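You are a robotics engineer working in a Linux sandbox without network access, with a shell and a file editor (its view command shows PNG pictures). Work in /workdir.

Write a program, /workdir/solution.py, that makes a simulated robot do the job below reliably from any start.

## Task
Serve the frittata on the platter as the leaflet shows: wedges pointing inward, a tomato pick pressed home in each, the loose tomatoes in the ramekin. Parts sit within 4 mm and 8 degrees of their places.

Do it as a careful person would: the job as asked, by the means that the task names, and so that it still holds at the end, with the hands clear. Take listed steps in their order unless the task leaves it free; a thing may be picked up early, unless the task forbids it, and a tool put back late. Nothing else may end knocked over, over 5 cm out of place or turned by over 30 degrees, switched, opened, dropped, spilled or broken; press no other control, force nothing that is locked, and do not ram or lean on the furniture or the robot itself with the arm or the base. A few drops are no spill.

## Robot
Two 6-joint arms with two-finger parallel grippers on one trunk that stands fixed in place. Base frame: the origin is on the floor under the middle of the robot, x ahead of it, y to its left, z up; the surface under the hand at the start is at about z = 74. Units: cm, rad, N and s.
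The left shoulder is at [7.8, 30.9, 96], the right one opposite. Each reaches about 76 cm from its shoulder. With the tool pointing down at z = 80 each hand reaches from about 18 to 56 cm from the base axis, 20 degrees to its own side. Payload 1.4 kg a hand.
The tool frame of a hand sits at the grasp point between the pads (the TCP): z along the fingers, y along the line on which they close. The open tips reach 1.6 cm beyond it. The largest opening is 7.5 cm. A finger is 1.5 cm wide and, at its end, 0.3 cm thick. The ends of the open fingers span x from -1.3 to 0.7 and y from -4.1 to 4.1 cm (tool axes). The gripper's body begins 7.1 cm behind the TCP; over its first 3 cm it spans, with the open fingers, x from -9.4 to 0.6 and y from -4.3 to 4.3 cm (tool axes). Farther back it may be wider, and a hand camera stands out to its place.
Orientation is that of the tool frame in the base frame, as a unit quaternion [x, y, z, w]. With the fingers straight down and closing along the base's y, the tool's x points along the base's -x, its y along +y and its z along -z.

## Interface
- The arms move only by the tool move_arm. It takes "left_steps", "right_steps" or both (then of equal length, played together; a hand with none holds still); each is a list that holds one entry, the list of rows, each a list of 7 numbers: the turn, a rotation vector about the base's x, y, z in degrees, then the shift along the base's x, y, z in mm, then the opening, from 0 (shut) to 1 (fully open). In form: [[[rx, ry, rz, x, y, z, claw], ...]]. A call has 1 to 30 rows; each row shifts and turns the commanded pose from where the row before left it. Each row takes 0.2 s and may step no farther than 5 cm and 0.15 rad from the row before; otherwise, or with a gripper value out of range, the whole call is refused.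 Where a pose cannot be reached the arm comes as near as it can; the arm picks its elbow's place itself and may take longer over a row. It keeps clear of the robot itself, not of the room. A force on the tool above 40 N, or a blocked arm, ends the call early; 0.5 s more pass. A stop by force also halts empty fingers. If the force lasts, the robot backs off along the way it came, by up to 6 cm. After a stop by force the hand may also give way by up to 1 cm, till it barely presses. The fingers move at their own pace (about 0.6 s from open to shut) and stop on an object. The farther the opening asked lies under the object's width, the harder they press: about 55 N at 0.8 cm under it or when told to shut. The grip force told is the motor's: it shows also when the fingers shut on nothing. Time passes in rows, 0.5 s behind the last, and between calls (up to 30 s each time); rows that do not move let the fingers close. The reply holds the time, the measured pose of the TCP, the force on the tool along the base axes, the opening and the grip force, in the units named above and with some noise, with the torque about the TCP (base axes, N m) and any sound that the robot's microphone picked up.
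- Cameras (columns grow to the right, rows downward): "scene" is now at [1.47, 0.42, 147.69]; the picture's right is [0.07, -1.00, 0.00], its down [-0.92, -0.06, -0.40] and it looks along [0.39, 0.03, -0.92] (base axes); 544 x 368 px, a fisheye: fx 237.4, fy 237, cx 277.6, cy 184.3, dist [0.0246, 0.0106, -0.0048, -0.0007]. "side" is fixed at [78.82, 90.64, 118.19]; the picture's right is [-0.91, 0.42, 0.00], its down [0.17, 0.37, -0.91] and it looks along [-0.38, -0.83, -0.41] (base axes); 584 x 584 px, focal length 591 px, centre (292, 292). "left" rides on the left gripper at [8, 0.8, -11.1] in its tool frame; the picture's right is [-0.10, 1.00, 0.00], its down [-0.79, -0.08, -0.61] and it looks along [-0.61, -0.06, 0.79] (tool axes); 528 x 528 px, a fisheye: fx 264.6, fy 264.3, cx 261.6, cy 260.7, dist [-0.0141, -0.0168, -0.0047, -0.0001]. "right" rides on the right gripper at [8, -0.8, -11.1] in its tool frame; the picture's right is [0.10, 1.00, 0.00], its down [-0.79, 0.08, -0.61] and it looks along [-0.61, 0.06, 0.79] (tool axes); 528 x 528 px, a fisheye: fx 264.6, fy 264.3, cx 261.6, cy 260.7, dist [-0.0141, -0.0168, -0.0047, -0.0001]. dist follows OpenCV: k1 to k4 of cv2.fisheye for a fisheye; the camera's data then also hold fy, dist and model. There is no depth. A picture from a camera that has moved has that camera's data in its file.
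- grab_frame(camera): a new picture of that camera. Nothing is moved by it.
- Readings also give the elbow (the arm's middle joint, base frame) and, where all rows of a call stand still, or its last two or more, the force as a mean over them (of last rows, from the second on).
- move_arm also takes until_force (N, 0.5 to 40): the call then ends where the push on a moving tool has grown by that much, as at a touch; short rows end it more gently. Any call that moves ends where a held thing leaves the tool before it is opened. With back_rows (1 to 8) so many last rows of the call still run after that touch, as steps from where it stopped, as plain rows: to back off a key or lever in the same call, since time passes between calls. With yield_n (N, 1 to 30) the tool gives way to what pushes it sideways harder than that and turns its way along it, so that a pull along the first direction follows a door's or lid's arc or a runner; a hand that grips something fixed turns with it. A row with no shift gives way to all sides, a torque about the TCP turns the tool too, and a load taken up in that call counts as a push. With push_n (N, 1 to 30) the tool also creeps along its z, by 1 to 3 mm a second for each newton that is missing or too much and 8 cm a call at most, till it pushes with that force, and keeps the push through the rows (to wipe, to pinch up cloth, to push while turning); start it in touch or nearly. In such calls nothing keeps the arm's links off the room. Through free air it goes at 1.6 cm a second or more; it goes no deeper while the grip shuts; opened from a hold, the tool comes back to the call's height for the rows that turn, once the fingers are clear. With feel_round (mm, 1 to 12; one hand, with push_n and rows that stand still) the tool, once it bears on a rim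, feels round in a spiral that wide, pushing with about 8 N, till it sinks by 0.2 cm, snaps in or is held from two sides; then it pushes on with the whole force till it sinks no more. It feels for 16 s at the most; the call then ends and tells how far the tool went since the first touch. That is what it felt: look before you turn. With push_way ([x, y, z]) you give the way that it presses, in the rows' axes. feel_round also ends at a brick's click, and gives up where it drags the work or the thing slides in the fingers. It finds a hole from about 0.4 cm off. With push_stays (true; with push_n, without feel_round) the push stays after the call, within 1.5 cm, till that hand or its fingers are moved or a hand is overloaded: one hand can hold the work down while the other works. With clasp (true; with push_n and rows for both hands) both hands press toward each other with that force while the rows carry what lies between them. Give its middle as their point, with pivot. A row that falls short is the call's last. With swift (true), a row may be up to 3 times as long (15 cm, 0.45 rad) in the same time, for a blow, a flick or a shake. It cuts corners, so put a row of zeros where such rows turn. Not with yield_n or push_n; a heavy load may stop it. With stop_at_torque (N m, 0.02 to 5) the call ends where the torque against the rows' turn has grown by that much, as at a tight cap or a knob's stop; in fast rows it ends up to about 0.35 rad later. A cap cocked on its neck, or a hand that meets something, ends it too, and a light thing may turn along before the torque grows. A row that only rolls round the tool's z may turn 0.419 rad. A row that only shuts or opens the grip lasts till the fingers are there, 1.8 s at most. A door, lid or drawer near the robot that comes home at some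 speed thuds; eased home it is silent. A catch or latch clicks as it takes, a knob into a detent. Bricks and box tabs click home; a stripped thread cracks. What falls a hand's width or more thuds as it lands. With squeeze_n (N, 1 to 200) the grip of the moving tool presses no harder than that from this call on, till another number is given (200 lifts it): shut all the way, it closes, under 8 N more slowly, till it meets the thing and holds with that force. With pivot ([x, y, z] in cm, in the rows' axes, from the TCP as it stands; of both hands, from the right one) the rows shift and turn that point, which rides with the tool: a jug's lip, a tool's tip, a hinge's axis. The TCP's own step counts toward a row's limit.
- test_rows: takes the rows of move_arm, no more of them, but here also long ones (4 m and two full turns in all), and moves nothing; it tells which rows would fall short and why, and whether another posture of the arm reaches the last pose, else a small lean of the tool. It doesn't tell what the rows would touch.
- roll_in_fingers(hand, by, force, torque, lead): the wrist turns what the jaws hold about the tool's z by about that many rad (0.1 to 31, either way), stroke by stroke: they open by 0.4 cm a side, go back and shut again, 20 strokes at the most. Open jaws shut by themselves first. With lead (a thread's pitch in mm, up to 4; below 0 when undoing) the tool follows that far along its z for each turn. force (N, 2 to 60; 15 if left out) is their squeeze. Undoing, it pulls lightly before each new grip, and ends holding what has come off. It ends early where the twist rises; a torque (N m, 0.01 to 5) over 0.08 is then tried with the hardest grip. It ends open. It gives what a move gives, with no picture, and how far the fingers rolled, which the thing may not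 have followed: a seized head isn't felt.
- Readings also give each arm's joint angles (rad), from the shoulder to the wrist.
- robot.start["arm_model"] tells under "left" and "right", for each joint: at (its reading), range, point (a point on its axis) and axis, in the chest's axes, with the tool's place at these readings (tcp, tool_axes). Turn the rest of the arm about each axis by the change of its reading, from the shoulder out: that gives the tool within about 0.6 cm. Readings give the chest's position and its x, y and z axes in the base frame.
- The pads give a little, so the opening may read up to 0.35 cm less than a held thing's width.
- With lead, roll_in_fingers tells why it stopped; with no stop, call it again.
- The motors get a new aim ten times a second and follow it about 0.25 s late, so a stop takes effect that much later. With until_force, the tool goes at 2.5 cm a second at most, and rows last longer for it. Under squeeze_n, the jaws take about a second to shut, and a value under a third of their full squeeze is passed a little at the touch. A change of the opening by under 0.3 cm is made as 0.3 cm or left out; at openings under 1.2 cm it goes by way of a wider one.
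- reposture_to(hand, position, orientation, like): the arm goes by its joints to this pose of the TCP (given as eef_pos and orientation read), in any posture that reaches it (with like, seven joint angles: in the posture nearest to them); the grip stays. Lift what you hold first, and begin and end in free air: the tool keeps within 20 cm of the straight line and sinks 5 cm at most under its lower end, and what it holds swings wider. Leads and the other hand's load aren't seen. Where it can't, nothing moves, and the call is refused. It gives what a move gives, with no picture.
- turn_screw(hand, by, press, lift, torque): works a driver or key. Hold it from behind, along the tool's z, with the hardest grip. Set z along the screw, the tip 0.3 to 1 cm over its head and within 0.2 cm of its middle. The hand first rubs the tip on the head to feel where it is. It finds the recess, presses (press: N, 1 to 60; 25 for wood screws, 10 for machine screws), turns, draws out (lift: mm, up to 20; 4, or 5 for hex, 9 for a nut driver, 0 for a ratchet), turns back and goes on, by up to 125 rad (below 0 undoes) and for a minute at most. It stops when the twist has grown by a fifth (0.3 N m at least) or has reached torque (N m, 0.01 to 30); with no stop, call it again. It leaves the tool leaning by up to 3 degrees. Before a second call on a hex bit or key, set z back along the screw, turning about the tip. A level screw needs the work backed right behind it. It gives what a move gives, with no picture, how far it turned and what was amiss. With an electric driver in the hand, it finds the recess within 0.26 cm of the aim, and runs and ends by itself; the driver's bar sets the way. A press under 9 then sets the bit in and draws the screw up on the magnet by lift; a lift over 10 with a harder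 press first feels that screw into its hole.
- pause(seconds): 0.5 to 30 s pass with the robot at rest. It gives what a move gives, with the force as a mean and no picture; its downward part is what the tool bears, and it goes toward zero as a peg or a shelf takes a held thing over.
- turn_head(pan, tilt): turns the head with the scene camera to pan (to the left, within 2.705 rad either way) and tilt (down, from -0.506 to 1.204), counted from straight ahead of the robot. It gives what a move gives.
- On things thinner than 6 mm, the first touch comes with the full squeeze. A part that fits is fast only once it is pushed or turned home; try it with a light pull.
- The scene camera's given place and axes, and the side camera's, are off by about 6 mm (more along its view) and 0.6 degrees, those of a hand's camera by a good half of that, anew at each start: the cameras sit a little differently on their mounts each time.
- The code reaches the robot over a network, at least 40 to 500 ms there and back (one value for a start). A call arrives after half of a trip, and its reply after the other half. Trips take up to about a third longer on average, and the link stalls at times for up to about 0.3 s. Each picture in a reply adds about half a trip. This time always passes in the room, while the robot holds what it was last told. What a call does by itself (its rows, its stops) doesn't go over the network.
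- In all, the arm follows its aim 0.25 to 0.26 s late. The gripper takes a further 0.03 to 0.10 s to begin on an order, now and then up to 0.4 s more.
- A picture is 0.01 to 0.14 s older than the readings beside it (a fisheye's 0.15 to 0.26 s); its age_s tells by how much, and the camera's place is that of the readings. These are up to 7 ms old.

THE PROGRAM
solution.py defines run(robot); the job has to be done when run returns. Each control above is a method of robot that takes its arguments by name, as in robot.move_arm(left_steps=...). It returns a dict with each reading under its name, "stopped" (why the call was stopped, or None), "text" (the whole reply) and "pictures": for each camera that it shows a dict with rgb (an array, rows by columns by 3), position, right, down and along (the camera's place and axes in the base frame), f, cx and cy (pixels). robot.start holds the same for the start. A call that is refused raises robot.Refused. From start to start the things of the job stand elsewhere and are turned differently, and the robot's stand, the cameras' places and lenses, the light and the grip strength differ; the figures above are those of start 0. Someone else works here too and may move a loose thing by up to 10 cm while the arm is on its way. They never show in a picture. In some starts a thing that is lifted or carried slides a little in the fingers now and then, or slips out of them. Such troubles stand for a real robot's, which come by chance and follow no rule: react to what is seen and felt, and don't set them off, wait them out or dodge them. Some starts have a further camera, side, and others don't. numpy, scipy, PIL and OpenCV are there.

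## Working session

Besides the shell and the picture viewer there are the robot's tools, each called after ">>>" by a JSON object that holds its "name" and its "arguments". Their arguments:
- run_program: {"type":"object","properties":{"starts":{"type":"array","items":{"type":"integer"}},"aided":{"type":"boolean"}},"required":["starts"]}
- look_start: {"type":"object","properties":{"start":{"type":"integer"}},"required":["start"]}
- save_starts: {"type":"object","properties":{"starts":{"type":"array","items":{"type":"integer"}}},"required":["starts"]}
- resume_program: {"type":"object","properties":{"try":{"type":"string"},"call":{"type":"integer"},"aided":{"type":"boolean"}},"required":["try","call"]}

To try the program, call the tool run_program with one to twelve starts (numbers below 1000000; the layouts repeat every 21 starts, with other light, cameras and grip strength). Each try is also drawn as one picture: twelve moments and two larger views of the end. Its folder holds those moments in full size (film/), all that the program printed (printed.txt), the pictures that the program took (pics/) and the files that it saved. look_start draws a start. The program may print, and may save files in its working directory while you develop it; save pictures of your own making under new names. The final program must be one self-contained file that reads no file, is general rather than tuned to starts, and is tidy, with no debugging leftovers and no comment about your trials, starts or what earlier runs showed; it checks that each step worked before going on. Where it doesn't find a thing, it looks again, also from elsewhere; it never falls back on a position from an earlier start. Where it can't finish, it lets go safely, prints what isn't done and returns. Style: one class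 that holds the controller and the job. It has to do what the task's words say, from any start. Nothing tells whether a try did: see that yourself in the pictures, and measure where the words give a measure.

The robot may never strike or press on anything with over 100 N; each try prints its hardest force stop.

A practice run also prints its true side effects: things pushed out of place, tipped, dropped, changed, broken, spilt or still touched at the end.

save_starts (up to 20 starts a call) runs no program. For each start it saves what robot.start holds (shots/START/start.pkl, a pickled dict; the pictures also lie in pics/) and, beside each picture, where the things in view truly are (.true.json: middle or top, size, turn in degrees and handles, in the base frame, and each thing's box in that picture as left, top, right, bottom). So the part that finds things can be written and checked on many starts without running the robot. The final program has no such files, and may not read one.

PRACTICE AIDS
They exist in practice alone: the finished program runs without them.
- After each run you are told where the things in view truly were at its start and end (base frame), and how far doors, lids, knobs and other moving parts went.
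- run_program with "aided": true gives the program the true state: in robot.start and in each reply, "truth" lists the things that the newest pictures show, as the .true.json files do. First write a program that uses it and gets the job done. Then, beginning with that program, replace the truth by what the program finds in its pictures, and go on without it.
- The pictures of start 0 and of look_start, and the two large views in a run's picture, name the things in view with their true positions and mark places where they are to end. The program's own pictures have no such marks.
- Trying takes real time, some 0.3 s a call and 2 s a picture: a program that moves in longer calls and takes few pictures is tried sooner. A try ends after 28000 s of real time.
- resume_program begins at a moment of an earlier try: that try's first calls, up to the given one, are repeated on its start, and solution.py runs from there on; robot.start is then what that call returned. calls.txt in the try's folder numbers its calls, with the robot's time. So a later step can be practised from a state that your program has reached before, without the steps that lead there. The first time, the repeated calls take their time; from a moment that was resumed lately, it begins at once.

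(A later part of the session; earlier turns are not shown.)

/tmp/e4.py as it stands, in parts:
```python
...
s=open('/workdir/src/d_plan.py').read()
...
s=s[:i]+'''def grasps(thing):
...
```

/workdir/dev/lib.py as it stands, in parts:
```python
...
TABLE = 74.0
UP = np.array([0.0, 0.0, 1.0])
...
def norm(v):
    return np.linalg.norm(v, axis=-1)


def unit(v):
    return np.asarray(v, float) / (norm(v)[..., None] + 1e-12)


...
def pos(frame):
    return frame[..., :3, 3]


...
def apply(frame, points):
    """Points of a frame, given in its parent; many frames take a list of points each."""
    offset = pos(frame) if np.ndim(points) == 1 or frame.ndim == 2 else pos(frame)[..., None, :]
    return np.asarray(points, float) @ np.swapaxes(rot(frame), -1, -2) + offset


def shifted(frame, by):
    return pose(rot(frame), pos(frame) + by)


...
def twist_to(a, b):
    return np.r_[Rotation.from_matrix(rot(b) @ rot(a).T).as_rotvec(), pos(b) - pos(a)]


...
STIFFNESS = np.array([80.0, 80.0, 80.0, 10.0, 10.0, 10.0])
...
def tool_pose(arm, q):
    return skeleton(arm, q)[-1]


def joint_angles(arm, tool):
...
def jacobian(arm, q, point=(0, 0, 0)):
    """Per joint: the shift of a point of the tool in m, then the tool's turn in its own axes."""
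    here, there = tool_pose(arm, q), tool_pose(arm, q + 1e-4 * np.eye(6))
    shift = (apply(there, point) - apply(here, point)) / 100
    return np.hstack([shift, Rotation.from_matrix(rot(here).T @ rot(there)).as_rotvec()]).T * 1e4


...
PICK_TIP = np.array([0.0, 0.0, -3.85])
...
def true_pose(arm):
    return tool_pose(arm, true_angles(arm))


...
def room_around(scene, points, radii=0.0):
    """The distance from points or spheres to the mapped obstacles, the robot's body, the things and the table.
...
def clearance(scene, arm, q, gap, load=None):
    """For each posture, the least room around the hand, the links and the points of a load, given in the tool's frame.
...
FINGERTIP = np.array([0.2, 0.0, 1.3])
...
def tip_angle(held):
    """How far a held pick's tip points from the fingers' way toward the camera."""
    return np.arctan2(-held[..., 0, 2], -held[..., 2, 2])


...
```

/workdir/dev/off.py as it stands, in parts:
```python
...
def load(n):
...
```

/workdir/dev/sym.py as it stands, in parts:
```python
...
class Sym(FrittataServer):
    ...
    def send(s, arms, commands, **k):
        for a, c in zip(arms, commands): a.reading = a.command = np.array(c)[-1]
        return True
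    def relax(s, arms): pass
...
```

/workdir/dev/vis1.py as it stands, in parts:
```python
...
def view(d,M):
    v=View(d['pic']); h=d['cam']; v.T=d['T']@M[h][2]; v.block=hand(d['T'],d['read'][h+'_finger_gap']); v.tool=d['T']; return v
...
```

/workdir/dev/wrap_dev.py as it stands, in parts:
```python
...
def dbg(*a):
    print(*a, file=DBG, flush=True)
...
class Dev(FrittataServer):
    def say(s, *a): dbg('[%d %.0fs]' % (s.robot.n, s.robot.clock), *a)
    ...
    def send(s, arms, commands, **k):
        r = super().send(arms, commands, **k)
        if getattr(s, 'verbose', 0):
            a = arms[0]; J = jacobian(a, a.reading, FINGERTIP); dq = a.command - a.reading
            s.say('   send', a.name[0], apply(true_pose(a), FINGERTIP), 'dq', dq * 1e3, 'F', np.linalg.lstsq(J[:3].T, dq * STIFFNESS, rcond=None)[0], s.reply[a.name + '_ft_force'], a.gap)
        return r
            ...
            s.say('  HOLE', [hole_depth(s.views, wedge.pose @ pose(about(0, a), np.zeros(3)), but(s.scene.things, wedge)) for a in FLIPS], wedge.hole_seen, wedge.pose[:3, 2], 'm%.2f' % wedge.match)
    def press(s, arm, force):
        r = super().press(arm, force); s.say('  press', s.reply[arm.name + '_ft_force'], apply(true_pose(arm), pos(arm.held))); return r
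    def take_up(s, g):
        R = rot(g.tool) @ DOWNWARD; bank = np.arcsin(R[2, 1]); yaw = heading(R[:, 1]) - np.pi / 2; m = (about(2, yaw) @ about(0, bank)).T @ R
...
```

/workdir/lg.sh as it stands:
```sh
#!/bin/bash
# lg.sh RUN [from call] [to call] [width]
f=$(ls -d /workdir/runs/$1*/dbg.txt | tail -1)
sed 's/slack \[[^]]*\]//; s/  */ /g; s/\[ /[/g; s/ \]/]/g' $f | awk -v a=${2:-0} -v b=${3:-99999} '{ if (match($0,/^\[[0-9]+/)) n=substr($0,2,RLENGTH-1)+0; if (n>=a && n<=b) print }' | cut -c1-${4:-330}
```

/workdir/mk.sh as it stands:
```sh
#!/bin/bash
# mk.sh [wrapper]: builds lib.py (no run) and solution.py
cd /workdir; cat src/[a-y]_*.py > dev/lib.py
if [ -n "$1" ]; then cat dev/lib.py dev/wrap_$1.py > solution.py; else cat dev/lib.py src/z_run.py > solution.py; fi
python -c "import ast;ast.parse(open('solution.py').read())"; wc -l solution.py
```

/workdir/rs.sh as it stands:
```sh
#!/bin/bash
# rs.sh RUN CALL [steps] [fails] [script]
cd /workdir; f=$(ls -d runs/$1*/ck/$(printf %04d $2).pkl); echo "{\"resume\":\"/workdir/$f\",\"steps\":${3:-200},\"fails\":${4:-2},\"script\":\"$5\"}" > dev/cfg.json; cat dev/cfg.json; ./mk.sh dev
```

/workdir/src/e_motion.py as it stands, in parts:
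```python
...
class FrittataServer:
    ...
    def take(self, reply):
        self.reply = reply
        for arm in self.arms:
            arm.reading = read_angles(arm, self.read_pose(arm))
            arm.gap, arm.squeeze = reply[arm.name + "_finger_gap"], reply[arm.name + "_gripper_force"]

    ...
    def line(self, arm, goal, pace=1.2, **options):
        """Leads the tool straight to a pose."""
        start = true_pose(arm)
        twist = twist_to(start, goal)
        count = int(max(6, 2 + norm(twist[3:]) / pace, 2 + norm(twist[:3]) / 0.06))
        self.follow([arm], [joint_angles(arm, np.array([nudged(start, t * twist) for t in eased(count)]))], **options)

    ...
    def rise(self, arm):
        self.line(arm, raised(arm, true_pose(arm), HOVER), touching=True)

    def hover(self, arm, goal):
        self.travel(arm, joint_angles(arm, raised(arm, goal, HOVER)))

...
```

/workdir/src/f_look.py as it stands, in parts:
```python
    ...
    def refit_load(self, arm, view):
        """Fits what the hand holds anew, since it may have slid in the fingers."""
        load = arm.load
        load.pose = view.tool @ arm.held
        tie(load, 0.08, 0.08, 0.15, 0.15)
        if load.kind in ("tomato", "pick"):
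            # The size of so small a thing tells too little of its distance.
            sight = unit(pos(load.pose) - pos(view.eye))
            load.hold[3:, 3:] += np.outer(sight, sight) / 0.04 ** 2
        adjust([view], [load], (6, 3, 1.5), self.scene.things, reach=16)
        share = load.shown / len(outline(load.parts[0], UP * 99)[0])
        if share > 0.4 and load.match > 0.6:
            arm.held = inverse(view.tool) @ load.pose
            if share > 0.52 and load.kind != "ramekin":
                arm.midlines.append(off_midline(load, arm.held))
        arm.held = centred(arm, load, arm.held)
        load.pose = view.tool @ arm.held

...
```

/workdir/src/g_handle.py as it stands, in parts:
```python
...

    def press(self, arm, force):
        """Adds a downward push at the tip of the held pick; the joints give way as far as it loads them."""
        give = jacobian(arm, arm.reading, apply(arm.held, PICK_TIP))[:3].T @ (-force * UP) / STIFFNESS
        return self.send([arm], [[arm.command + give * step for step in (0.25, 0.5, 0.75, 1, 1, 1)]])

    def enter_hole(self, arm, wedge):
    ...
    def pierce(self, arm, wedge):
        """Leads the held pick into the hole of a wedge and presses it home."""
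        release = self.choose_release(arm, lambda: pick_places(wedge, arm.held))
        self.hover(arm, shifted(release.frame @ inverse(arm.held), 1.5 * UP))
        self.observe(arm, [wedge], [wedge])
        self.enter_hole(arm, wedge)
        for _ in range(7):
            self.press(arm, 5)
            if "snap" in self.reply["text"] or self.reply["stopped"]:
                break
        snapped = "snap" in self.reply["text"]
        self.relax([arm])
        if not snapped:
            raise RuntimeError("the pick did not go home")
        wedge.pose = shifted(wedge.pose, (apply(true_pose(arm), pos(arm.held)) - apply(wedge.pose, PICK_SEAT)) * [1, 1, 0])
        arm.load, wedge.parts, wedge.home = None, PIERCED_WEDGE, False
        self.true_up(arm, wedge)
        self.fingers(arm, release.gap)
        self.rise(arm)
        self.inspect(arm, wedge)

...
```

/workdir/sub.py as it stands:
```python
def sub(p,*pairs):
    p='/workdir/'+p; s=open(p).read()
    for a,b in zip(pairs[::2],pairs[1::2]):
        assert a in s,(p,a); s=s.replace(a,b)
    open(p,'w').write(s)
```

```bash
cd /workdir; ./lg.sh 034_start10 760 880 300 | grep -v "fingers\|PARK" | head -120
```

```text
[765 1779s] SIGHT [-0.11 0.12 1.28] b56->39 y-0.09 at [44.27 -5.73 89.83] tilt 28 true [44.0, -5.5, 89.9] -112.0/26 hs [4.32 0.44 0.28 0.21 1.78 0.21]
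[767 1790s] PIERCE
[767 1790s] release [51.56 -4.76 79.3] 29.8 gap 4.0 cost 0.5
[769 1794s] obs r | wedge [50.43 -4.16 76.09] -31.3 d[0.27 0.46 -0.65 0. -0.07 -0.05] m0.96/91 true [50.2, -3.8, 76.1] -31.0/0 | HELD [-0.14 0.12 1.27] at [51.51 -5.04 85.2] d[0.3 -1.07 -0.62 -0.03 -0.01 -0.] m0.85/46 b37 true [51.1, -4.7, 85.2] -163.0/3
[770 1798s] line lack [-0.03 0.03 -0.06] [1.7, 0.7, -0.5]
[771 1798s] obs r | wedge [50.45 -4.17 76.09] -31.4 d[0. 0. -0.18 0.03 -0.01 -0.] m0.93/87 true [50.2, -3.8, 76.1] -31.0/0 | HELD [-0.15 0.13 1.28] at [51.67 -4.9 82.1] d[0.47 -1.02 -0.69 -0.01 0.02 0.01] m0.89/47 b36 true [51.2, -4.6, 82.1] -163.0/2
[772 1801s] settle r 1 [0.06 0. 0.13]
[773 1803s] line lack [-0.08 -0.04 -0.1] [-1.0, -0.4, -0.8]
[774 1806s] line lack [0.05 0.05 -0.05] [-0.5, 0.4, -0.1]
[775 1808s] press [0.7, 0.9, 3.2] [51.47 -4.93 79.06]
[776 1809s] press [-0.2, 1.3, 7.1] [51.36 -4.93 78.87]
 TEXT 777 heard: snap
[777 1811s] press [-0.9, 0.2, 12.7] [51.16 -5. 78.61]
[778 1812s] TRUE_UP
[779 1812s] obs r | wedge [50.13 -4.25 76.08] -31.4 d[-0.01 0.02 0.03 -0.26 -0.03 -0.01] m0.87/109 true [49.9, -3.9, 76.1] -31.0/0
[781 1818s] settle r 2 [0.14 0.09 -0.18]
[782 1818s] obs r | wedge [50.24 -4.29 76.09] -30.8 d[-0.02 -0. 0.21 -0.02 0.01 0.01] m0.89/112 true [50.0, -4.0, 76.1] -31.0/1
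[783 1821s] settle r 1 [0.03 0.02 -0.2]
[789 1836s] INSPECT wedge d [0.07 -0.02 -0.15 -0. 0.01 -0.] m0.83/292 local [0.04 -0.12 -0.01] -1 platter [42.64 0.61 74.] -1.3 elev [72, 54]
[789 1836s] STEP 31 {'ramekin': 1, 'tomato': 4, 'wedge': 5, 'pick': 0} 3 real 2276
[789 1836s] TAKE right pick [34.97 -40.06 75.18] gap 4.0 cost 3.1 ybt [-17. 0. 7.] at [-0. -0. -0.]
[791 1844s] obs r | pick [34.92 -40.01 75.19] -123.6 d[6.79 0.14 -0.02 -0.05 0.05 0.01] m0.93/60 true [47.5, -21.6, 75.2] -47.0/94
[792 1847s] settle r 1 [0.05 0.04 -0.06]
[793 1849s] settle r 1 [0.07 -0. 0.02]
[796 1853s] obs r | pick [34.98 -39.9 75.19] -112.2 d[-23.55 4.42 2.88 0.06 0.1 -0.] m0.96/49 true [47.5, -21.6, 75.2] -47.0/94
[797 1856s] line lack [0. -0.02 -0.06] [0.2, -0.4, -0.2]
[797 1856s] PIVOT
[802 1870s] SIGHT [0.07 0.11 0.93] b105->106 y0.00 at [43.84 -5.89 90.03] tilt 96 true [51.3, -4.7, 79.1] -164.0/0 hs [3.37 -0.67 -1.15 -0.61 1.44 -0.14]
[809 1884s] SIGHT [-0.05 0.13 1.12] b106->61 y0.01 at [44.1 -5.71 89.89] tilt 51 true [51.3, -4.7, 79.1] -164.0/0 hs [3.27 -0.07 -0.13 -0.06 1.35 0.14]
[818 1899s] SIGHT [-0.05 0.13 1.06] b61->36 y-0.02 at [44.16 -5.64 90.] tilt 25 true [51.3, -4.7, 79.1] -164.0/0 hs [3.74 0.08 -0.35 -0.08 1.53 0.09]
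[820 1910s] PIERCE
[820 1910s] release [33.86 6.17 79.31] 69.9 gap 4.0 cost 0.5
[822 1914s] obs r | wedge [34.91 5.32 76.12] 148.7 d[1.26 -0.54 0.2 -0.07 -0.08 -0.05] m0.90/100 true [34.7, 5.6, 76.1] 149.0/0 | HELD [-0.09 0.15 1.05] at [34.02 6. 85.11] d[2.15 -1.72 -1.76 -0.05 0.02 -0.01] m0.80/45 b34 true [42.6, 11.5, 79.1] 69.0/0
[823 1917s] line lack [0.12 -0. -0.06] [0.5, -0.2, -0.9]
[824 1917s] obs r | wedge [34.93 5.29 76.13] 148.8 d[0.01 0.01 0.06 0.03 -0.03 0.01] m0.91/97 true [34.7, 5.6, 76.1] 149.0/0 | HELD [-0.1 0.19 1.06] at [33.74 6.06 82.06] d[0.67 -3.89 -0.19 -0. 0.04 0.01] m0.86/44 b30 true [42.6, 11.5, 79.1] 69.0/0
[825 1920s] settle r 1 [0.05 0.03 -0.08]
[826 1923s] line lack [0.02 -0.02 -1.17] [-1.7, -2.4, 2.9]
[827 1926s] line lack [0.12 0.14 0.04] [-0.1, -0.8, -1.2]
[828 1928s] line lack [-0.01 -0.08 -0.09] [-0.4, -1.3, -0.8]
[829 1928s] obs r | wedge [34.94 5.32 76.12] 148.7 d[-0.01 -0.01 -0.07 0. 0.04 -0.01] m0.91/95 true [34.7, 5.6, 76.1] 149.0/0 | HELD [-0.09 0.19 1.08] at [34.09 5.82 82.16] d[-0.43 -3.75 0.45 0. -0. 0.02] m0.87/45 b27 true [42.6, 11.5, 79.1] 69.0/0
[831 1934s] settle r 2 [0.03 -0.02 -0.2]
[832 1937s] line lack [-0.13 -0.31 -1.16] [-2.9, -2.1, 2.6]
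[833 1939s] line lack [0.09 0.1 0.1] [-0.7, -0.9, -1.2]
[834 1942s] line lack [0.01 0.05 -0.02] [-1.8, -2.2, -1.0]
[835 1942s] obs r | wedge [35.1 5.69 76.12] 149.5 d[-0. -0.01 0.76 0.16 0.37 -0.] m0.91/91 true [34.8, 5.9, 76.1] 149.0/0 | HELD [-0.09 0.18 1.09] at [33.84 6.24 82.02] d[-0.48 -2.68 0.41 0.01 -0.01 0.02] m0.89/45 b24 true [42.6, 11.5, 79.1] 69.0/0
[837 1948s] settle r 2 [-0.01 0.03 -0.22]
[838 1950s] line lack [-0.15 -0.23 -1.1] [0.1, 0.1, 2.8]
[839 1953s] line lack [0.07 0.1 0.] [-0.4, 0.0, -1.2]
[840 1956s] line lack [0.01 -0.07 -0.02] [2.6, 2.6, -0.7]
[841 1956s] obs r | wedge [35.36 6.09 76.11] 149.3 d[-0.01 -0.01 -0.16 0.27 0.39 -0.] m0.95/79 true [35.1, 6.3, 76.1] 150.0/0 | HELD [-0.09 0.17 1.1] at [33.98 5.62 82.02] d[-0.86 -0.92 0.27 0. -0.01 0.01] m0.88/42 b23 true [42.6, 11.5, 79.1] 69.0/0
[843 1961s] settle r 2 [-0.02 0.07 0.08]
[844 1964s] line lack [0.09 0.19 -0.06] [1.7, 1.0, -0.1]
[845 1966s] line lack [0.05 0.2 -0.17] [-0.2, -0.7, 0.6]
[846 1968s] press [1.6, 1.0, 4.7] [33.81 5.6 79.25]
[847 1970s] press [1.9, 2.1, 9.6] [33.74 5.56 79.16]
[848 1972s] press [0.4, 1.1, 13.7] [33.73 5.49 79.07]
[849 1974s] press [-0.6, -0.6, 17.7] [33.68 5.41 78.95]
[850 1975s] press [0.0, -0.5, 21.8] [33.52 4.78 78.39]
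[851 1977s] press [-0.7, -1.0, 26.6] [33.3 4.58 78.06]
[852 1979s] press [-0.7, -1.3, 30.4] [33.22 4.39 77.71]
[853 1980s] PRINT trying again: the pick did not go home
[853 1980s] STEP 32 {'ramekin': 1, 'tomato': 4, 'wedge': 6, 'pick': 0} 3 real 2493
[853 1980s] RECOVER
[854 1983s] line lack [0.04 0.09 -0.03] [-0.9, 0.2, -0.7]
[854 1983s] LAY_ASIDE
[854 1983s] SET_DOWN
[854 1983s] release [35. -40. 77.88] -38.3 gap 4.0 cost 8.9
[856 1989s] obs r | HELD [-0.19 0.16 1.05] at [35.14 -39.88 82.54] d[0.99 -5.32 0.35 -0.1 -0.01 -0.06] m0.97/39 b18 true [47.5, -21.6, 75.2] -47.0/94
[856 1989s] release [35. -40. 77.87] -158.9 gap 4.0 cost 13.3
[859 2000s] obs r | HELD [-0.18 0.14 1.06] at [34.8 -39.51 82.42] d[1.01 -2.67 0.29 0.02 -0.02 0.02] m0.97/39 b15 true [47.5, -21.6, 75.2] -47.0/94
[859 2000s] release [35. -40. 77.86] -156.1 gap 4.0 cost 10.5
[860 2003s] line lack [-0.02 -0.03 -0.01] [-0.2, 0.6, -0.5]
[861 2006s] settle r 1 [-0.04 -0. -0.04]
[862 2008s] line lack [0.11 0.03 0.08] [-0.3, 0.3, -0.4]
[862 2008s] settle r 0 [0.11 0.03 0.08]
[865 2012s] obs r | pick [34.89 -40.03 77.68] -156.7 d[0. 0. 0. 0. 0. 0.] m0.00/60 true [47.5, -21.6, 75.2] -47.0/94
[865 2012s] PRINT trying again: the pick is not where it was
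[865 2012s] STEP 33 {'ramekin': 1, 'tomato': 4, 'wedge': 6, 'pick': 0} 3 real 2537
[865 2012s] RECOVER
[866 2015s] SEEK
[873 2030s] TAKE left wedge [35.36 6.09 76.11] gap 5.0 cost 1.7 ybt [-31. -0. -0.] at [0.74 -0. -0.1]
[875 2036s] obs l | wedge [35.42 6.32 76.1] 149.5 d[0.01 -0.02 0.2 0.06 0.24 -0.01] m0.93/100 true [35.2, 6.6, 76.1] 150.0/0
[876 2039s] settle l 1 [-0.04 -0.04 0.11]
[877 2042s] settle l 1 [-0.1 0.02 0.03]
[880 2044s] obs l | wedge [35.5 6.41 76.09] 149.7 d[-0.02 -0.03 0.25 0.08 0.09 -0.01] m0.93/91 true [35.2, 6.7, 76.1] 150.0/0
```

```bash
cd /workdir; grep -l "blocked" runs/*/dbg.txt; for r in 031_start8 033_start5 033_start18 034_start10 034_start14; do echo == $r; ./lg.sh $r 0 9999 200 | grep "press\|blocked\|snap\|PIERCE" | awk '{ if ($0 ~ /PIERCE/) printf "\n"; printf "%s ", $0 }' | sed 's/\[[0-9]* [0-9]*s\] //g; s/TEXT [0-9]* //g' | cut -c1-600; echo; done
```

```text
runs/021_start8/dbg.txt
runs/034_start10/dbg.txt
== 031_start8

== 033_start5

== 033_start18

PIERCE press [2.3, 2.2, 4.0] [50.89 5.89 78.97] press [1.3, 1.3, 7.7] [50.83 5.8 78.68]  heard: snap press [3.3, 3.2, 12.7] [50.73 5.65 78.38] 
PIERCE press [1.2, 2.3, 2.8] [42.35 11.75 79.05]  heard: snap press [0.8, 1.4, 8.0] [42.25 11.66 78.69] 
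PIERCE press [0.8, -0.1, 2.3] [50.64 -4.35 78.96] press [-0.6, -0.2, 7.9] [50.56 -4.44 78.72]  heard: snap press [1.5, 1.3, 12.9] [50.37 -4.6 78.4] 
PIERCE press [0.2, 0.4, 4.2] [33.19 6.84 79.1] press [-0.2, 0.7, 6.9] [33.17 6.73 78.93] press [1.8, 1.7, 12.3] [33.03 6.58 78.76] press [0.5, 1.8, 17.4] [32.94 6.48 78.62] press [0.4, 2.0, 19.9] [32.73 6.27 78.34]  heard: snap press [0.8, 1.8, 24.3] [32.45 6.28 77.99] 
PIERCE press [0.5, -0.1, 3.1] [40.86 -9.26 79.03] press [1.1, 1.0, 7.6] [40.84 -9.4 78.82]  heard: snap press [0.2, 1.0, 11.4] [40.63 -9.54 78.61] 
PIERCE press [-1.8, 0.1, 3.9] [32.74 -2.9 79.08] press [-0.1, 1.7, 7.0] [32.68 -3.01 78.94] press [-0.1, 1.5, 11.2] [32.59 -3.11 78.78]  heard: snap press [-1.0, 1.3, 14.7] [32.51 -3.2 78.66] 

== 034_start10

PIERCE press [-0.2, 0.8, 3.4] [51.5 5.62 79.14] press [-0.1, 0.6, 9.1] [51.44 5.53 78.88]  heard: snap press [3.1, 2.6, 13.6] [51.33 5.55 78.57] 
PIERCE press [3.3, 2.2, 4.6] [42.89 10.93 79.2] press [1.3, 1.0, 7.0] [42.87 10.79 78.96] press [3.0, 2.2, 13.1] [42.75 10.69 78.77]  stopped in row 6 (right hand): the arm was blocked; the commanded pose is now the measured one press [-0.7, -1.0, 2.9] [42.82 10.94 79.16] 
PIERCE press [2.8, 1.2, 3.9] [42.92 11.06 79.17] press [-1.5, 0.4, 8.4] [42.91 10.96 78.97] press [-1.3, -0.4, 13.8] [42.79 10.78 78.7]  heard: snap  stopped in row 6 (right hand): the arm was blocked; the commanded pose is now the measured one press [-0.4, -0.6, 1.3] [42.85 11.1 79.08] 
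PIERCE press [0.7, 0.9, 3.2] [51.47 -4.93 79.06] press [-0.2, 1.3, 7.1] [51.36 -4.93 78.87]  heard: snap press [-0.9, 0.2, 12.7] [51.16 -5. 78.61] 
PIERCE press [1.6, 1.0, 4.7] [33.81 5.6 79.25] press [1.9, 2.1, 9.6] [33.74 5.56 79.16] press [0.4, 1.1, 13.7] [33.73 5.49 79.07] press [-0.6, -0.6, 17.7] [33.68 5.41 78.95] press [0.0, -0.5, 21.8] [33.52 4.78 78.39] press [-0.7, -1.0, 26.6] [33.3 4.58 78.06] press [-0.7, -1.3, 30.4] [33.22 4.39 77.71] 
PIERCE press [0.5, 0.9, 4.2] [33.64 5.78 79.32] press [0.4, 1.0, 8.9] [33.64 5.69 79.14] press [-1.6, 1.5, 12.1] [33.58 5.61 78.94] press [-1.1, 0.1, 18.2] [33.52 5.52 78.81]  heard: snap press [-2.1, -0.7, 21.4] [33.22 5.53 78.42] 
PIERCE press [-0.2, -1.6, 3.1] [42.17 -9.94 79.19] press [0.7, -1.4, 6.8] [42.07 -9.93 79.01] press [-0.5, -0.1, 13.4] [41.95 -10.08 78.85]  heard: snap press [0.7, -1.6, 17.5] [41.85 -10.1 78.7] 
PIERCE press [-2.5, -0.6, 4.3] [33.51 -4.51 79.2] press [-0.5, 0.6, 9.7] [33.52 -4.6 79.04]  heard: snap press [-2.0, 0.6, 12.3] [33.47 -4.71 78.89] 

== 034_start14
```

```bash
cd /workdir; ls runs/034_start10 | head -20; grep -n "blocked" runs/034_start10/dbg.txt runs/021_start8/dbg.txt | cut -c1-250; head -5 runs/034_start10/calls.txt | cut -c1-300; ./lg.sh 034_start10 640 740 260 | grep "release\|press\|TEXT\|PIERCE\|SIGHT"
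```

```text
calls.txt
ck
dbg.txt
field48.npy
film
film.png
follow.pkl
obs
ov
pics
printed.txt
solution.py
two
runs/034_start10/dbg.txt:434:   TEXT 623 stopped in row 6 (right hand): the arm was blocked; the commanded pose is now the measured one
runs/034_start10/dbg.txt:495:   TEXT 699 stopped in row 6 (right hand): the arm was blocked; the commanded pose is now the measured one
runs/021_start8/dbg.txt:487:   TEXT 674 stopped in row 5 (right hand): the arm was blocked (hand on something outside); the commanded pose is now the measured one
runs/021_start8/dbg.txt:531:   TEXT 722 stopped in row 4 (right hand): the arm was blocked; the commanded pose is now the measured one
1 2.8 s move_arm
2 5.3 s move_arm
3 8.1 s move_arm
4 8.2 s grab_frame
5 13.1 s move_arm
[651 1518s] release [42.85 9.62 76.1] 88.6 gap 5.3 cost 0.0
[678 1582s] SIGHT [0.1 0.1 1.] b105->106 y-0.02 at [43.89 -6.01 89.9] tilt 96 true [43.7, -5.8, 89.9] -51.0/94 hs [3.42 -0.05 -0.54 -0.26 1.41 -0.07]
[685 1596s] SIGHT [0.02 0.14 1.07] b106->50 y-0.02 at [44.06 -5.81 89.89] tilt 40 true [43.8, -5.7, 89.9] 11.0/38 hs [4.07 0.38 0.01 0.1 1.61 0.18]
[687 1606s] PIERCE
[687 1606s] release [42.91 11.07 79.28] 89.5 gap 4.0 cost 0.5
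[696 1626s] press [2.8, 1.2, 3.9] [42.92 11.06 79.17]
[697 1628s] press [-1.5, 0.4, 8.4] [42.91 10.96 78.97]
[698 1630s] press [-1.3, -0.4, 13.8] [42.79 10.78 78.7]
 TEXT 699 heard: snap
 TEXT 699 stopped in row 6 (right hand): the arm was blocked; the commanded pose is now the measured one
[699 1632s] press [-0.4, -0.6, 1.3] [42.85 11.1 79.08]
[723 1687s] release [42.83 9.65 76.1] 88.8 gap 5.3 cost 0.0
```

```bash
cd /workdir/dev; cat > pr.py <<'E'
from lib import *
import pickle, glob, re, sys
np.set_printoptions(precision=2, suppress=True, linewidth=200)
for run in ('033_start18', '034_start10'):
    L = open('/workdir/runs/%s/dbg.txt' % run).read().split('\n')
    last = None; shown = None
    for i, ln in enumerate(L):
        m = re.match(r'\[(\d+) \d+s\]\s+(\w+)', ln)
        if not m: continue
        if m[2] == 'obs': last = int(m[1])
        if m[2] == 'press' and shown != last:
            shown = last
            state, hand, pic, truth = pickle.load(open('/workdir/runs/%s/obs/%04d.pkl' % (run, last), 'rb'))
            arm = state['arms'][1]
            n = sum(1 for l in L[i:i + 10] if ' press ' in l)
            q = arm.reading
            give = jacobian(arm, q, apply(arm.held, PICK_TIP))[:3].T @ (-5 * n * UP) / STIFFNESS
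            tw = twist_to(tool_pose(arm, q), tool_pose(arm, q + give))
            print(run, last, n, 'q', q, 'give', give, 'tau', give * STIFFNESS, 'dev %.2f rad %.1f cm' % (norm(tw[:3]), norm(tw[3:])), any('blocked' in l for l in L[i:i + 8]), 'b %.0f' % np.degrees(tip_angle(arm.held)))
E
python pr.py
```

```text
033_start18 487 3 q [0.51 0.89 1.05 0.59 0.76 0.89] give [ 0.    0.1   0.06  0.16 -0.12 -0.01] tau [ 0.    8.23  5.16  1.62 -1.22 -0.06] dev 0.35 rad 11.6 cm False b 50
033_start18 542 2 q [0.71 0.84 1.09 0.64 0.68 0.74] give [ 0.    0.07  0.04  0.1  -0.07  0.  ] tau [ 0.    5.3   3.34  0.98 -0.75  0.01] dev 0.22 rad 7.2 cm False b 45
033_start18 600 3 q [0.35 0.7  1.34 0.54 0.74 0.89] give [ 0.    0.09  0.06  0.14 -0.12 -0.  ] tau [ 0.    7.35  4.78  1.42 -1.18 -0.04] dev 0.32 rad 10.0 cm False b 47
033_start18 694 6 q [0.75 0.55 1.57 0.54 0.77 0.92] give [ 0.    0.16  0.11  0.24 -0.25  0.  ] tau [ 0.   12.96  8.81  2.37 -2.52  0.01] dev 0.57 rad 16.5 cm False b 47
033_start18 743 3 q [0.26 0.44 1.79 0.55 0.87 1.12] give [ 0.    0.07  0.05  0.09 -0.16 -0.  ] tau [ 0.    5.58  3.91  0.91 -1.58 -0.01] dev 0.26 rad 7.3 cm False b 50
033_start18 849 4 q [0.52 0.38 1.88 0.56 0.84 1.23] give [ 0.    0.09  0.06  0.11 -0.2  -0.01] tau [ 0.    6.99  5.04  1.14 -1.96 -0.07] dev 0.33 rad 9.0 cm False b 47
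034_start10 521 3 q [0.57 0.94 0.92 0.68 0.51 0.54] give [ 0.    0.1   0.06  0.15 -0.08  0.01] tau [ 0.    8.3   5.1   1.47 -0.84  0.08] dev 0.32 rad 11.2 cm False b 43
034_start10 615 4 q [0.7  0.83 1.13 0.61 0.58 0.58] give [ 0.    0.13  0.08  0.19 -0.13  0.01] tau [ 0.   10.45  6.54  1.87 -1.34  0.13] dev 0.41 rad 13.8 cm True b 44
034_start10 691 4 q [0.66 0.84 1.17 0.53 0.77 0.74] give [ 0.    0.13  0.08  0.19 -0.17  0.01] tau [ 0.   10.4   6.46  1.9  -1.73  0.1 ] dev 0.43 rad 14.1 cm True b 52
034_start10 771 3 q [ 0.61  0.73  1.25  0.64 -0.42 -0.59] give [0.   0.09 0.06 0.14 0.06 0.  ] tau [0.   7.54 4.89 1.42 0.64 0.02] dev 0.30 rad 9.9 cm False b 37
034_start10 841 7 q [0.85 0.65 1.32 0.89 0.34 0.71] give [ 0.    0.19  0.12  0.13 -0.12  0.01] tau [ 0.   15.03  9.46  1.3  -1.21  0.14] dev 0.45 rad 14.5 cm False b 24
034_start10 929 5 q [0.74 0.59 1.49 0.67 0.67 0.83] give [ 0.    0.13  0.09  0.14 -0.2   0.02] tau [ 0.   10.61  6.92  1.44 -2.02  0.18] dev 0.41 rad 12.5 cm False b 42
034_start10 974 4 q [ 0.74  0.41  1.85  0.38 -0.68 -0.77] give [0.   0.1  0.07 0.18 0.15 0.  ] tau [0.   7.8  5.68 1.78 1.54 0.01] dev 0.38 rad 10.8 cm False b 47
034_start10 1048 3 q [0.52 0.34 1.9  0.53 0.7  0.86] give [ 0.    0.06  0.05  0.08 -0.13  0.01] tau [ 0.    5.13  3.8   0.83 -1.29  0.11] dev 0.23 rad 6.5 cm False b 43
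```

```bash
cd /workdir; cat > dev/s43.py <<'E'
arm = s.right
q0 = np.array([0.7, 0.83, 1.13, 0.61, 0.58, 0.58])
best = []
for yaw in np.arange(-0.3, 0.9, 0.03):
    q = q0.copy(); q[0] = yaw
    T = tool_pose(arm, q); T = shifted(T, (TABLE + 1.5 - apply(T, FINGERTIP)[2]) * UP)
    best.append((float(room_around(s.scene, apply(T, [FINGERTIP]) + 3 * UP)[0] + clearance(s.scene, arm, joint_angles(arm, shifted(T, 2 * UP))[None], 0.0)[0]), yaw, T))
_, yaw, T = max(best, key=lambda b: b[0]); s.say('spot', _, yaw, pos(T))
arm.claw = 0.0
tip = np.array([0.2, 0, 1.6])
def show(tag):
    dq = arm.command - arm.reading; tw = twist_to(tool_pose(arm, arm.reading), tool_pose(arm, arm.command))
    s.say(tag, s.reply['right_ft_force'], apply(true_pose(arm), tip), 'dq', dq, 'dev %.2f %.1f' % (norm(tw[:3]), norm(tw[3:])), 'q', arm.reading)
def down():
    s.hover(arm, T); s.line(arm, T); s.line(arm, shifted(T, -1.5 * UP), touching=True); show('touch')
def press(force, rows=(0.25, 0.5, 0.75, 1, 1, 1)):
    give = jacobian(arm, arm.reading, tip)[:3].T @ (-force * UP) / STIFFNESS
    return s.send([arm], [[arm.command + give * step for step in rows]])
down()
for i in range(12):
    ok = press(2.5); show('press')
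    if not ok: break
s.relax([arm]); s.rise(arm)
down()
for f in (8, 14, 20, 26):
    r = s.robot.move_arm(right_steps=[[[0] * 6 + [0.0]] * 10], push_n=f, push_way=[0, 0, -1]); s.take(r); show('push %d' % f)
s.take(s.robot.move_arm(right_steps=[[[0, 0, 0, 0, 0, 20, 0.0]] * 3])); show('up')
E
./rs.sh 034_start10 48 1 1 /workdir/dev/s43.py
```

```text
{"resume":"/workdir/runs/034_start10/ck/0048.pkl","steps":1,"fails":1,"script":"/workdir/dev/s43.py"}
2342 solution.py
```

>>> {"name": "resume_program", "arguments": {"try": "034_start10", "call": 48, "aided": true}}

```text
start 10: the program ran to its end; ended at 160 s after 21 calls; force stops 0; side effects: none; picture: runs/038_start10/film.png
truly, at the start (base frame, cm): serving platter middle [56.5, 1.0, 74.8], turned -90.0 degrees; salad ramekin middle [80.8, -26.6, 75.7], turned 169.0 degrees; salad tomato middle [36.3, -20.1, 75.2], turned 81.0 degrees; salad tomato middle [22.0, -28.3, 75.2], turned -154.0 degrees; salad tomato middle [34.2, -28.8, 75.2], turned -122.0 degrees; salad tomato middle [66.4, -16.5, 75.2], turned -63.0 degrees; frittata wedge middle [53.8, 38.5, 76.5], turned 165.0 degrees; frittata wedge middle [34.8, 12.2, 75.3], turned 7.0 degrees; frittata wedge middle [33.6, -0.1, 75.3], turned 20.0 degrees; frittata wedge middle [38.5, 30.8, 75.3], turned 88.0 degrees; frittata wedge middle [68.4, 40.1, 76.3], turned 29.0 degrees; frittata wedge middle [56.4, 27.1, 76.5], turned -161.0 degrees; tomato pick middle [66.7, -36.4, 75.2], turned 99.0 degrees; tomato pick middle [52.5, -41.5, 75.2], turned -77.0 degrees; tomato pick middle [47.5, -21.6, 75.2], turned -47.0 degrees; tomato pick middle [64.4, -23.2, 75.2], turned 67.0 degrees
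truly, at the end (base frame, cm): serving platter middle [56.5, 1.0, 74.8], turned -90.0 degrees; salad ramekin middle [80.8, -26.6, 75.7], turned 169.0 degrees; salad tomato middle [36.3, -20.1, 75.2], turned 81.0 degrees; salad tomato middle [22.0, -28.3, 75.2], turned -154.0 degrees; salad tomato middle [34.2, -28.8, 75.2], turned -122.0 degrees; salad tomato middle [66.4, -16.5, 75.2], turned -63.0 degrees; frittata wedge middle [53.8, 38.5, 76.5], turned 165.0 degrees; frittata wedge middle [34.8, 12.2, 75.3], turned 7.0 degrees; frittata wedge middle [33.6, -0.1, 75.3], turned 20.0 degrees; frittata wedge middle [38.5, 30.8, 75.3], turned 88.0 degrees; frittata wedge middle [68.4, 40.1, 76.3], turned 29.0 degrees; frittata wedge middle [56.4, 27.1, 76.5], turned -161.0 degrees; tomato pick middle [66.7, -36.4, 75.2], turned 99.0 degrees; tomato pick middle [52.5, -41.5, 75.2], turned -77.0 degrees; tomato pick middle [47.5, -21.6, 75.2], turned -47.0 degrees; tomato pick middle [64.4, -23.2, 75.2], turned 67.0 degrees
calls 69 [0, 0, 0] 0 real 33
```

```bash
cd /workdir; ./lg.sh 038 0 9999 420
```

```text
[48 0s] spot 6.588040950345391 -0.27 [60.16 -37.45 76.56]
[51 123s] touch [-0.7, -0.6, 1.8] [60.87 -36.89 74.13] dq [0. -0. 0.01 -0.02 0. -0.] dev 0.02 0.3 q [-0.27 0.98 1.17 0.41 0.6 0.51]
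[52 125s] press [-2.2, 0.1, 3.4] [60.82 -36.93 74.06] dq [0. 0.02 0.01 0. -0.02 0.] dev 0.04 1.5 q [-0.27 0.98 1.18 0.41 0.6 0.51]
[53 127s] press [3.2, -0.9, 5.0] [60.78 -36.9 74.] dq [0. 0.03 0.02 0.03 -0.03 0.] dev 0.08 3.3 q [-0.27 0.98 1.18 0.41 0.6 0.51]
[54 128s] press [2.1, -0.7, 7.3] [60.76 -36.98 73.91] dq [0. 0.05 0.03 0.05 -0.04 0.01] dev 0.13 5.0 q [-0.27 0.98 1.18 0.41 0.59 0.51]
[55 130s] press [-1.3, -0.2, 9.4] [60.68 -37. 73.83] dq [0. 0.06 0.04 0.08 -0.06 0.01] dev 0.18 6.7 q [-0.27 0.98 1.18 0.41 0.59 0.51]
[56 132s] press [2.9, -1.0, 13.2] [60.64 -37.04 73.74] dq [0. 0.08 0.05 0.1 -0.08 0.01] dev 0.23 8.4 q [-0.27 0.99 1.18 0.41 0.59 0.51]
[57 134s] press [-1.0, 0.1, 14.8] [60.53 -36.99 73.62] dq [0. 0.09 0.06 0.12 -0.09 0.01] dev 0.28 10.0 q [-0.27 0.99 1.18 0.41 0.59 0.51]
[58 136s] press [1.1, 0.4, 17.2] [60.44 -37.01 73.53] dq [0. 0.11 0.07 0.14 -0.11 0.01] dev 0.33 11.6 q [-0.27 0.99 1.18 0.41 0.59 0.51]
 TEXT 59 stopped in row 6 (right hand): the arm was blocked (hand on something outside); the commanded pose is now the measured one
[59 138s] press [-0.7, -0.7, 1.9] [60.8 -36.97 74.05] dq [0. 0. 0. 0. 0. 0.] dev 0.00 0.0 q [-0.27 0.98 1.18 0.41 0.6 0.51]
[64 149s] touch [-2.1, 0.3, 2.3] [60.68 -36.66 74.1] dq [-0. -0. -0. -0.04 0. 0.] dev 0.04 1.1 q [-0.27 0.98 1.18 0.42 0.6 0.51]
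[65 151s] push 8 [-8.4, 0.7, 9.9] [60.67 -36.57 73.97] dq [-0. -0.01 -0. -0.03 -0.01 0.] dev 0.05 1.2 q [-0.28 0.99 1.18 0.41 0.62 0.51]
[66 154s] push 14 [-14.8, 1.4, 17.0] [60.69 -36.47 73.82] dq [0.01 -0.02 -0. -0.02 -0.05 0.01] dev 0.07 1.3 q [-0.29 1. 1.18 0.4 0.65 0.5]
[67 156s] push 20 [-19.4, 1.0, 22.1] [60.69 -36.45 73.75] dq [0.02 -0.03 0. -0.01 -0.09 0.02] dev 0.10 1.4 q [-0.3 1.01 1.17 0.39 0.69 0.49]
[68 159s] push 26 [-25.0, 0.6, 26.7] [60.74 -36.44 73.66] dq [0.03 -0.05 0.02 -0.01 -0.13 0.04] dev 0.14 1.4 q [-0.31 1.03 1.15 0.4 0.74 0.47]
[69 160s] up [1.3, -3.8, 6.2] [60.77 -36.46 74.05] dq [0.02 -0.03 0.01 -0.03 -0.08 0.04] dev 0.10 1.1 q [-0.3 1. 1.16 0.41 0.68 0.47]
```

```bash
cd /workdir; python - <<'E'
s = open('dev/s43.py').read()
s = s[:s.index('down()\nfor i')] + '''down()
for f, rows in ((22, (0.25, 0.5, 0.75, 1)), (27, (0.2, 0.4, 0.6, 0.8, 1)), (32, (0.2, 0.4, 0.6, 0.8, 1)), (27, (0.2, 0.4, 0.6, 0.8, 1, 1, 1, 1, 1, 1, 1, 1)), (27, np.linspace(0.05, 1, 20)), (27, (0.2, 0.4, 0.6, 0.8, 1, 1, 0.8, 0.6, 0.5)), (22, (0.2, 0.4, 0.6, 0.8, 1, 1, 0.8, 0.6, 0.5))):
    ok = press(f, rows); show('press %d' % f)
    s.relax([arm]); show('relaxed')
s.rise(arm)
'''
open('dev/s44.py', 'w').write(s)
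E
./rs.sh 034_start10 48 1 1 /workdir/dev/s44.py
```

```text
{"resume":"/workdir/runs/034_start10/ck/0048.pkl","steps":1,"fails":1,"script":"/workdir/dev/s44.py"}
2342 solution.py
```

>>> {"name": "resume_program", "arguments": {"try": "034_start10", "call": 48, "aided": true}}

```text
start 10: the program ran to its end; ended at 151 s after 18 calls; force stops 0; side effects: none; picture: runs/039_start10/film.png
truly, at the start (base frame, cm): serving platter middle [56.5, 1.0, 74.8], turned -90.0 degrees; salad ramekin middle [80.8, -26.6, 75.7], turned 169.0 degrees; salad tomato middle [36.3, -20.1, 75.2], turned 81.0 degrees; salad tomato middle [22.0, -28.3, 75.2], turned -154.0 degrees; salad tomato middle [34.2, -28.8, 75.2], turned -122.0 degrees; salad tomato middle [66.4, -16.5, 75.2], turned -63.0 degrees; frittata wedge middle [53.8, 38.5, 76.5], turned 165.0 degrees; frittata wedge middle [34.8, 12.2, 75.3], turned 7.0 degrees; frittata wedge middle [33.6, -0.1, 75.3], turned 20.0 degrees; frittata wedge middle [38.5, 30.8, 75.3], turned 88.0 degrees; frittata wedge middle [68.4, 40.1, 76.3], turned 29.0 degrees; frittata wedge middle [56.4, 27.1, 76.5], turned -161.0 degrees; tomato pick middle [66.7, -36.4, 75.2], turned 99.0 degrees; tomato pick middle [52.5, -41.5, 75.2], turned -77.0 degrees; tomato pick middle [47.5, -21.6, 75.2], turned -47.0 degrees; tomato pick middle [64.4, -23.2, 75.2], turned 67.0 degrees
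truly, at the end (base frame, cm): serving platter middle [56.5, 1.0, 74.8], turned -90.0 degrees; salad ramekin middle [80.8, -26.6, 75.7], turned 169.0 degrees; salad tomato middle [36.3, -20.1, 75.2], turned 81.0 degrees; salad tomato middle [22.0, -28.3, 75.2], turned -154.0 degrees; salad tomato middle [34.2, -28.8, 75.2], turned -122.0 degrees; salad tomato middle [66.4, -16.5, 75.2], turned -63.0 degrees; frittata wedge middle [53.8, 38.5, 76.5], turned 165.0 degrees; frittata wedge middle [34.8, 12.2, 75.3], turned 7.0 degrees; frittata wedge middle [33.6, -0.1, 75.3], turned 20.0 degrees; frittata wedge middle [38.5, 30.8, 75.3], turned 88.0 degrees; frittata wedge middle [68.4, 40.1, 76.3], turned 29.0 degrees; frittata wedge middle [56.4, 27.1, 76.5], turned -161.0 degrees; tomato pick middle [66.7, -36.4, 75.2], turned 99.0 degrees; tomato pick middle [52.5, -41.5, 75.2], turned -77.0 degrees; tomato pick middle [47.5, -21.6, 75.2], turned -47.0 degrees; tomato pick middle [64.4, -23.2, 75.2], turned 67.0 degrees
calls 66 [0, 0, 0] 0 real 27
```

```bash
cd /workdir; ./lg.sh 039 0 9999 420
```

```text
[48 0s] spot 6.588040950345391 -0.27 [60.16 -37.45 76.56]
[51 123s] touch [-6.4, 1.4, 2.3] [60.86 -36.87 74.12] dq [0. -0. 0. -0.02 0. -0.] dev 0.02 0.3 q [-0.27 0.98 1.18 0.4 0.6 0.51]
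 TEXT 52 stopped in row 5 (right hand): the arm was blocked (hand on something outside); the commanded pose is now the measured one
[52 125s] press 22 [-0.7, 0.3, 3.3] [60.78 -36.98 74.03] dq [0. 0. 0. 0. 0. 0.] dev 0.00 0.0 q [-0.27 0.98 1.18 0.4 0.6 0.51]
[53 126s] relaxed [-0.7, -0.5, 2.3] [60.86 -36.86 74.12] dq [0. -0. 0. -0. 0. 0.] dev 0.01 0.3 q [-0.27 0.98 1.18 0.4 0.6 0.51]
 TEXT 54 stopped in row 5 (right hand): the arm was blocked (hand on something outside); the commanded pose is now the measured one
[54 128s] press 27 [-1.9, -0.8, 4.5] [60.77 -36.93 73.99] dq [0. 0. 0. 0. 0. 0.] dev 0.00 0.0 q [-0.27 0.98 1.19 0.4 0.59 0.51]
[55 129s] relaxed [-2.6, 1.0, 2.8] [60.83 -36.81 74.07] dq [0. -0.01 0. -0. -0. -0.] dev 0.01 0.3 q [-0.27 0.98 1.18 0.4 0.6 0.51]
 TEXT 56 stopped in row 10 (right hand): the arm was blocked (hand on something outside); the commanded pose is now the measured one
[56 132s] press 32 [3.1, -0.3, 3.1] [60.64 -37.05 73.84] dq [0. 0. 0. 0. 0. 0.] dev 0.00 0.0 q [-0.27 0.98 1.18 0.42 0.59 0.51]
[57 133s] relaxed [-3.2, 1.3, 3.8] [60.81 -36.83 74.06] dq [0. -0. -0. 0.01 -0.01 0.] dev 0.01 0.1 q [-0.27 0.98 1.18 0.41 0.6 0.51]
 TEXT 58 stopped in row 7 (right hand): the arm was blocked (hand on something outside); the commanded pose is now the measured one
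[58 135s] press 27 [-0.8, -1.3, 3.2] [60.74 -36.98 73.92] dq [0. 0. 0. 0. 0. 0.] dev 0.00 0.0 q [-0.27 0.99 1.17 0.42 0.59 0.51]
[59 136s] relaxed [-3.6, 0.5, 4.4] [60.86 -36.82 74.08] dq [0. -0. -0. -0. -0. 0.] dev 0.01 0.2 q [-0.27 0.98 1.17 0.42 0.6 0.51]
 TEXT 60 stopped in row 20 (right hand): the arm was blocked (hand on something outside); the commanded pose is now the measured one
[60 140s] press 27 [-1.7, -0.3, 2.6] [60.74 -37. 73.92] dq [0. 0. 0. 0. 0. 0.] dev 0.00 0.0 q [-0.27 0.99 1.16 0.44 0.59 0.51]
[61 142s] relaxed [-3.0, 0.3, 3.1] [60.87 -36.81 74.06] dq [0. -0. -0. 0. -0. -0.] dev 0.01 0.2 q [-0.27 0.99 1.15 0.44 0.6 0.51]
 TEXT 62 stopped in row 8 (right hand): the arm was blocked (hand on something outside); the commanded pose is now the measured one
[62 144s] press 27 [-1.2, -0.7, 4.4] [60.77 -36.96 73.96] dq [0. 0. 0. 0. 0. 0.] dev 0.00 0.0 q [-0.27 1. 1.14 0.46 0.59 0.51]
[63 144s] relaxed [-4.6, 0.3, 2.9] [60.82 -36.84 74.06] dq [0. -0. 0. -0.01 -0. -0.] dev 0.01 0.3 q [-0.27 1. 1.14 0.46 0.6 0.51]
[64 147s] press 22 [-1.5, -0.3, 15.1] [60.65 -37.01 73.69] dq [0. 0.06 0.06 0.07 -0.07 0.01] dev 0.20 7.2 q [-0.27 1.01 1.12 0.48 0.59 0.51]
[65 148s] relaxed [-5.5, -0.1, 5.2] [60.85 -36.85 74.03] dq [0. -0. 0. -0. -0.01 0.] dev 0.01 0.1 q [-0.27 1. 1.12 0.48 0.6 0.51]
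```

```bash
cd /workdir; python - <<'E'
from sub import sub
sub('src/g_handle.py', '''    def press(self, arm, force):
        """Adds a downward push at the tip of the held pick; the joints give way as far as it loads them."""
        give = jacobian(arm, arm.reading, apply(arm.held, PICK_TIP))[:3].T @ (-force * UP) / STIFFNESS
        return self.send([arm], [[arm.command + give * step for step in (0.25, 0.5, 0.75, 1, 1, 1)]])
''', '''    def press_home(self, arm):
        """Pushes down at the tip of the held pick, harder and harder, until it is heard to snap in.

        The joints give way as far as the push loads them. The robot may stop the hand for that, but the push has acted by then.
        """
        rest, give = arm.command, jacobian(arm, arm.reading, apply(arm.held, PICK_TIP))[:3].T @ -UP / STIFFNESS
        for force in range(5, 36, 5):
            self.send([arm], [arm.command + np.outer([0.25, 0.5, 0.75, 1, 1, 1], rest + force * give - arm.command)])
            snapped = "snap" in self.reply["text"]
            if snapped or not arm.load:
                break
        self.relax([arm])
        if not snapped:
            raise RuntimeError("the pick did not go home")
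''', '''        for _ in range(7):
            self.press(arm, 5)
            if "snap" in self.reply["text"] or self.reply["stopped"]:
                break
        snapped = "snap" in self.reply["text"]
        self.relax([arm])
        if not snapped:
            raise RuntimeError("the pick did not go home")
''', '''        self.press_home(arm)
''')
sub('src/f_look.py', '''            # The size of so small a thing tells too little of its distance.
            sight = unit(pos(load.pose) - pos(view.eye))
            load.hold[3:, 3:] += np.outer(sight, sight) / 0.04 ** 2
''', '''            # The outline of so small a thing tells too little of its distance, and of its lean toward the camera.
            sight, closing = unit(pos(load.pose) - pos(view.eye)), view.tool[:3, 1]
            load.hold[3:, 3:] += np.outer(sight, sight) / 0.04 ** 2
            load.hold[:3, :3] += np.outer(closing, closing) / 0.004 ** 2
''')
sub('dev/wrap_dev.py', '''    def press(s, arm, force):
        r = super().press(arm, force); s.say('  press', s.reply[arm.name + '_ft_force'], apply(true_pose(arm), pos(arm.held))); return r
''', '''    def press_home(s, arm):
        s.pressing = True
        try: super().press_home(arm)
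        finally: s.pressing = False
''', '''        if getattr(s, 'verbose', 0):
''', '''        if getattr(s, 'pressing', 0): a = arms[0]; s.say('  press', s.reply[a.name + '_ft_force'], apply(true_pose(a), pos(a.held)))
        if getattr(s, 'verbose', 0):
''')
E
grep -n "lost.append\|lose_load" src/*.py; echo '{"steps":70,"fails":10}' > dev/cfg.json; ./mk.sh dev
```

```text
src/e_motion.py:93:                self.lose_load(arm)
src/f_look.py:41:        self.lost.append(thing)
src/f_look.py:43:    def lose_load(self, arm):
src/f_look.py:45:        self.lost.append(arm.load)
src/h_job.py:150:                self.lose_load(arm)
2349 solution.py
```

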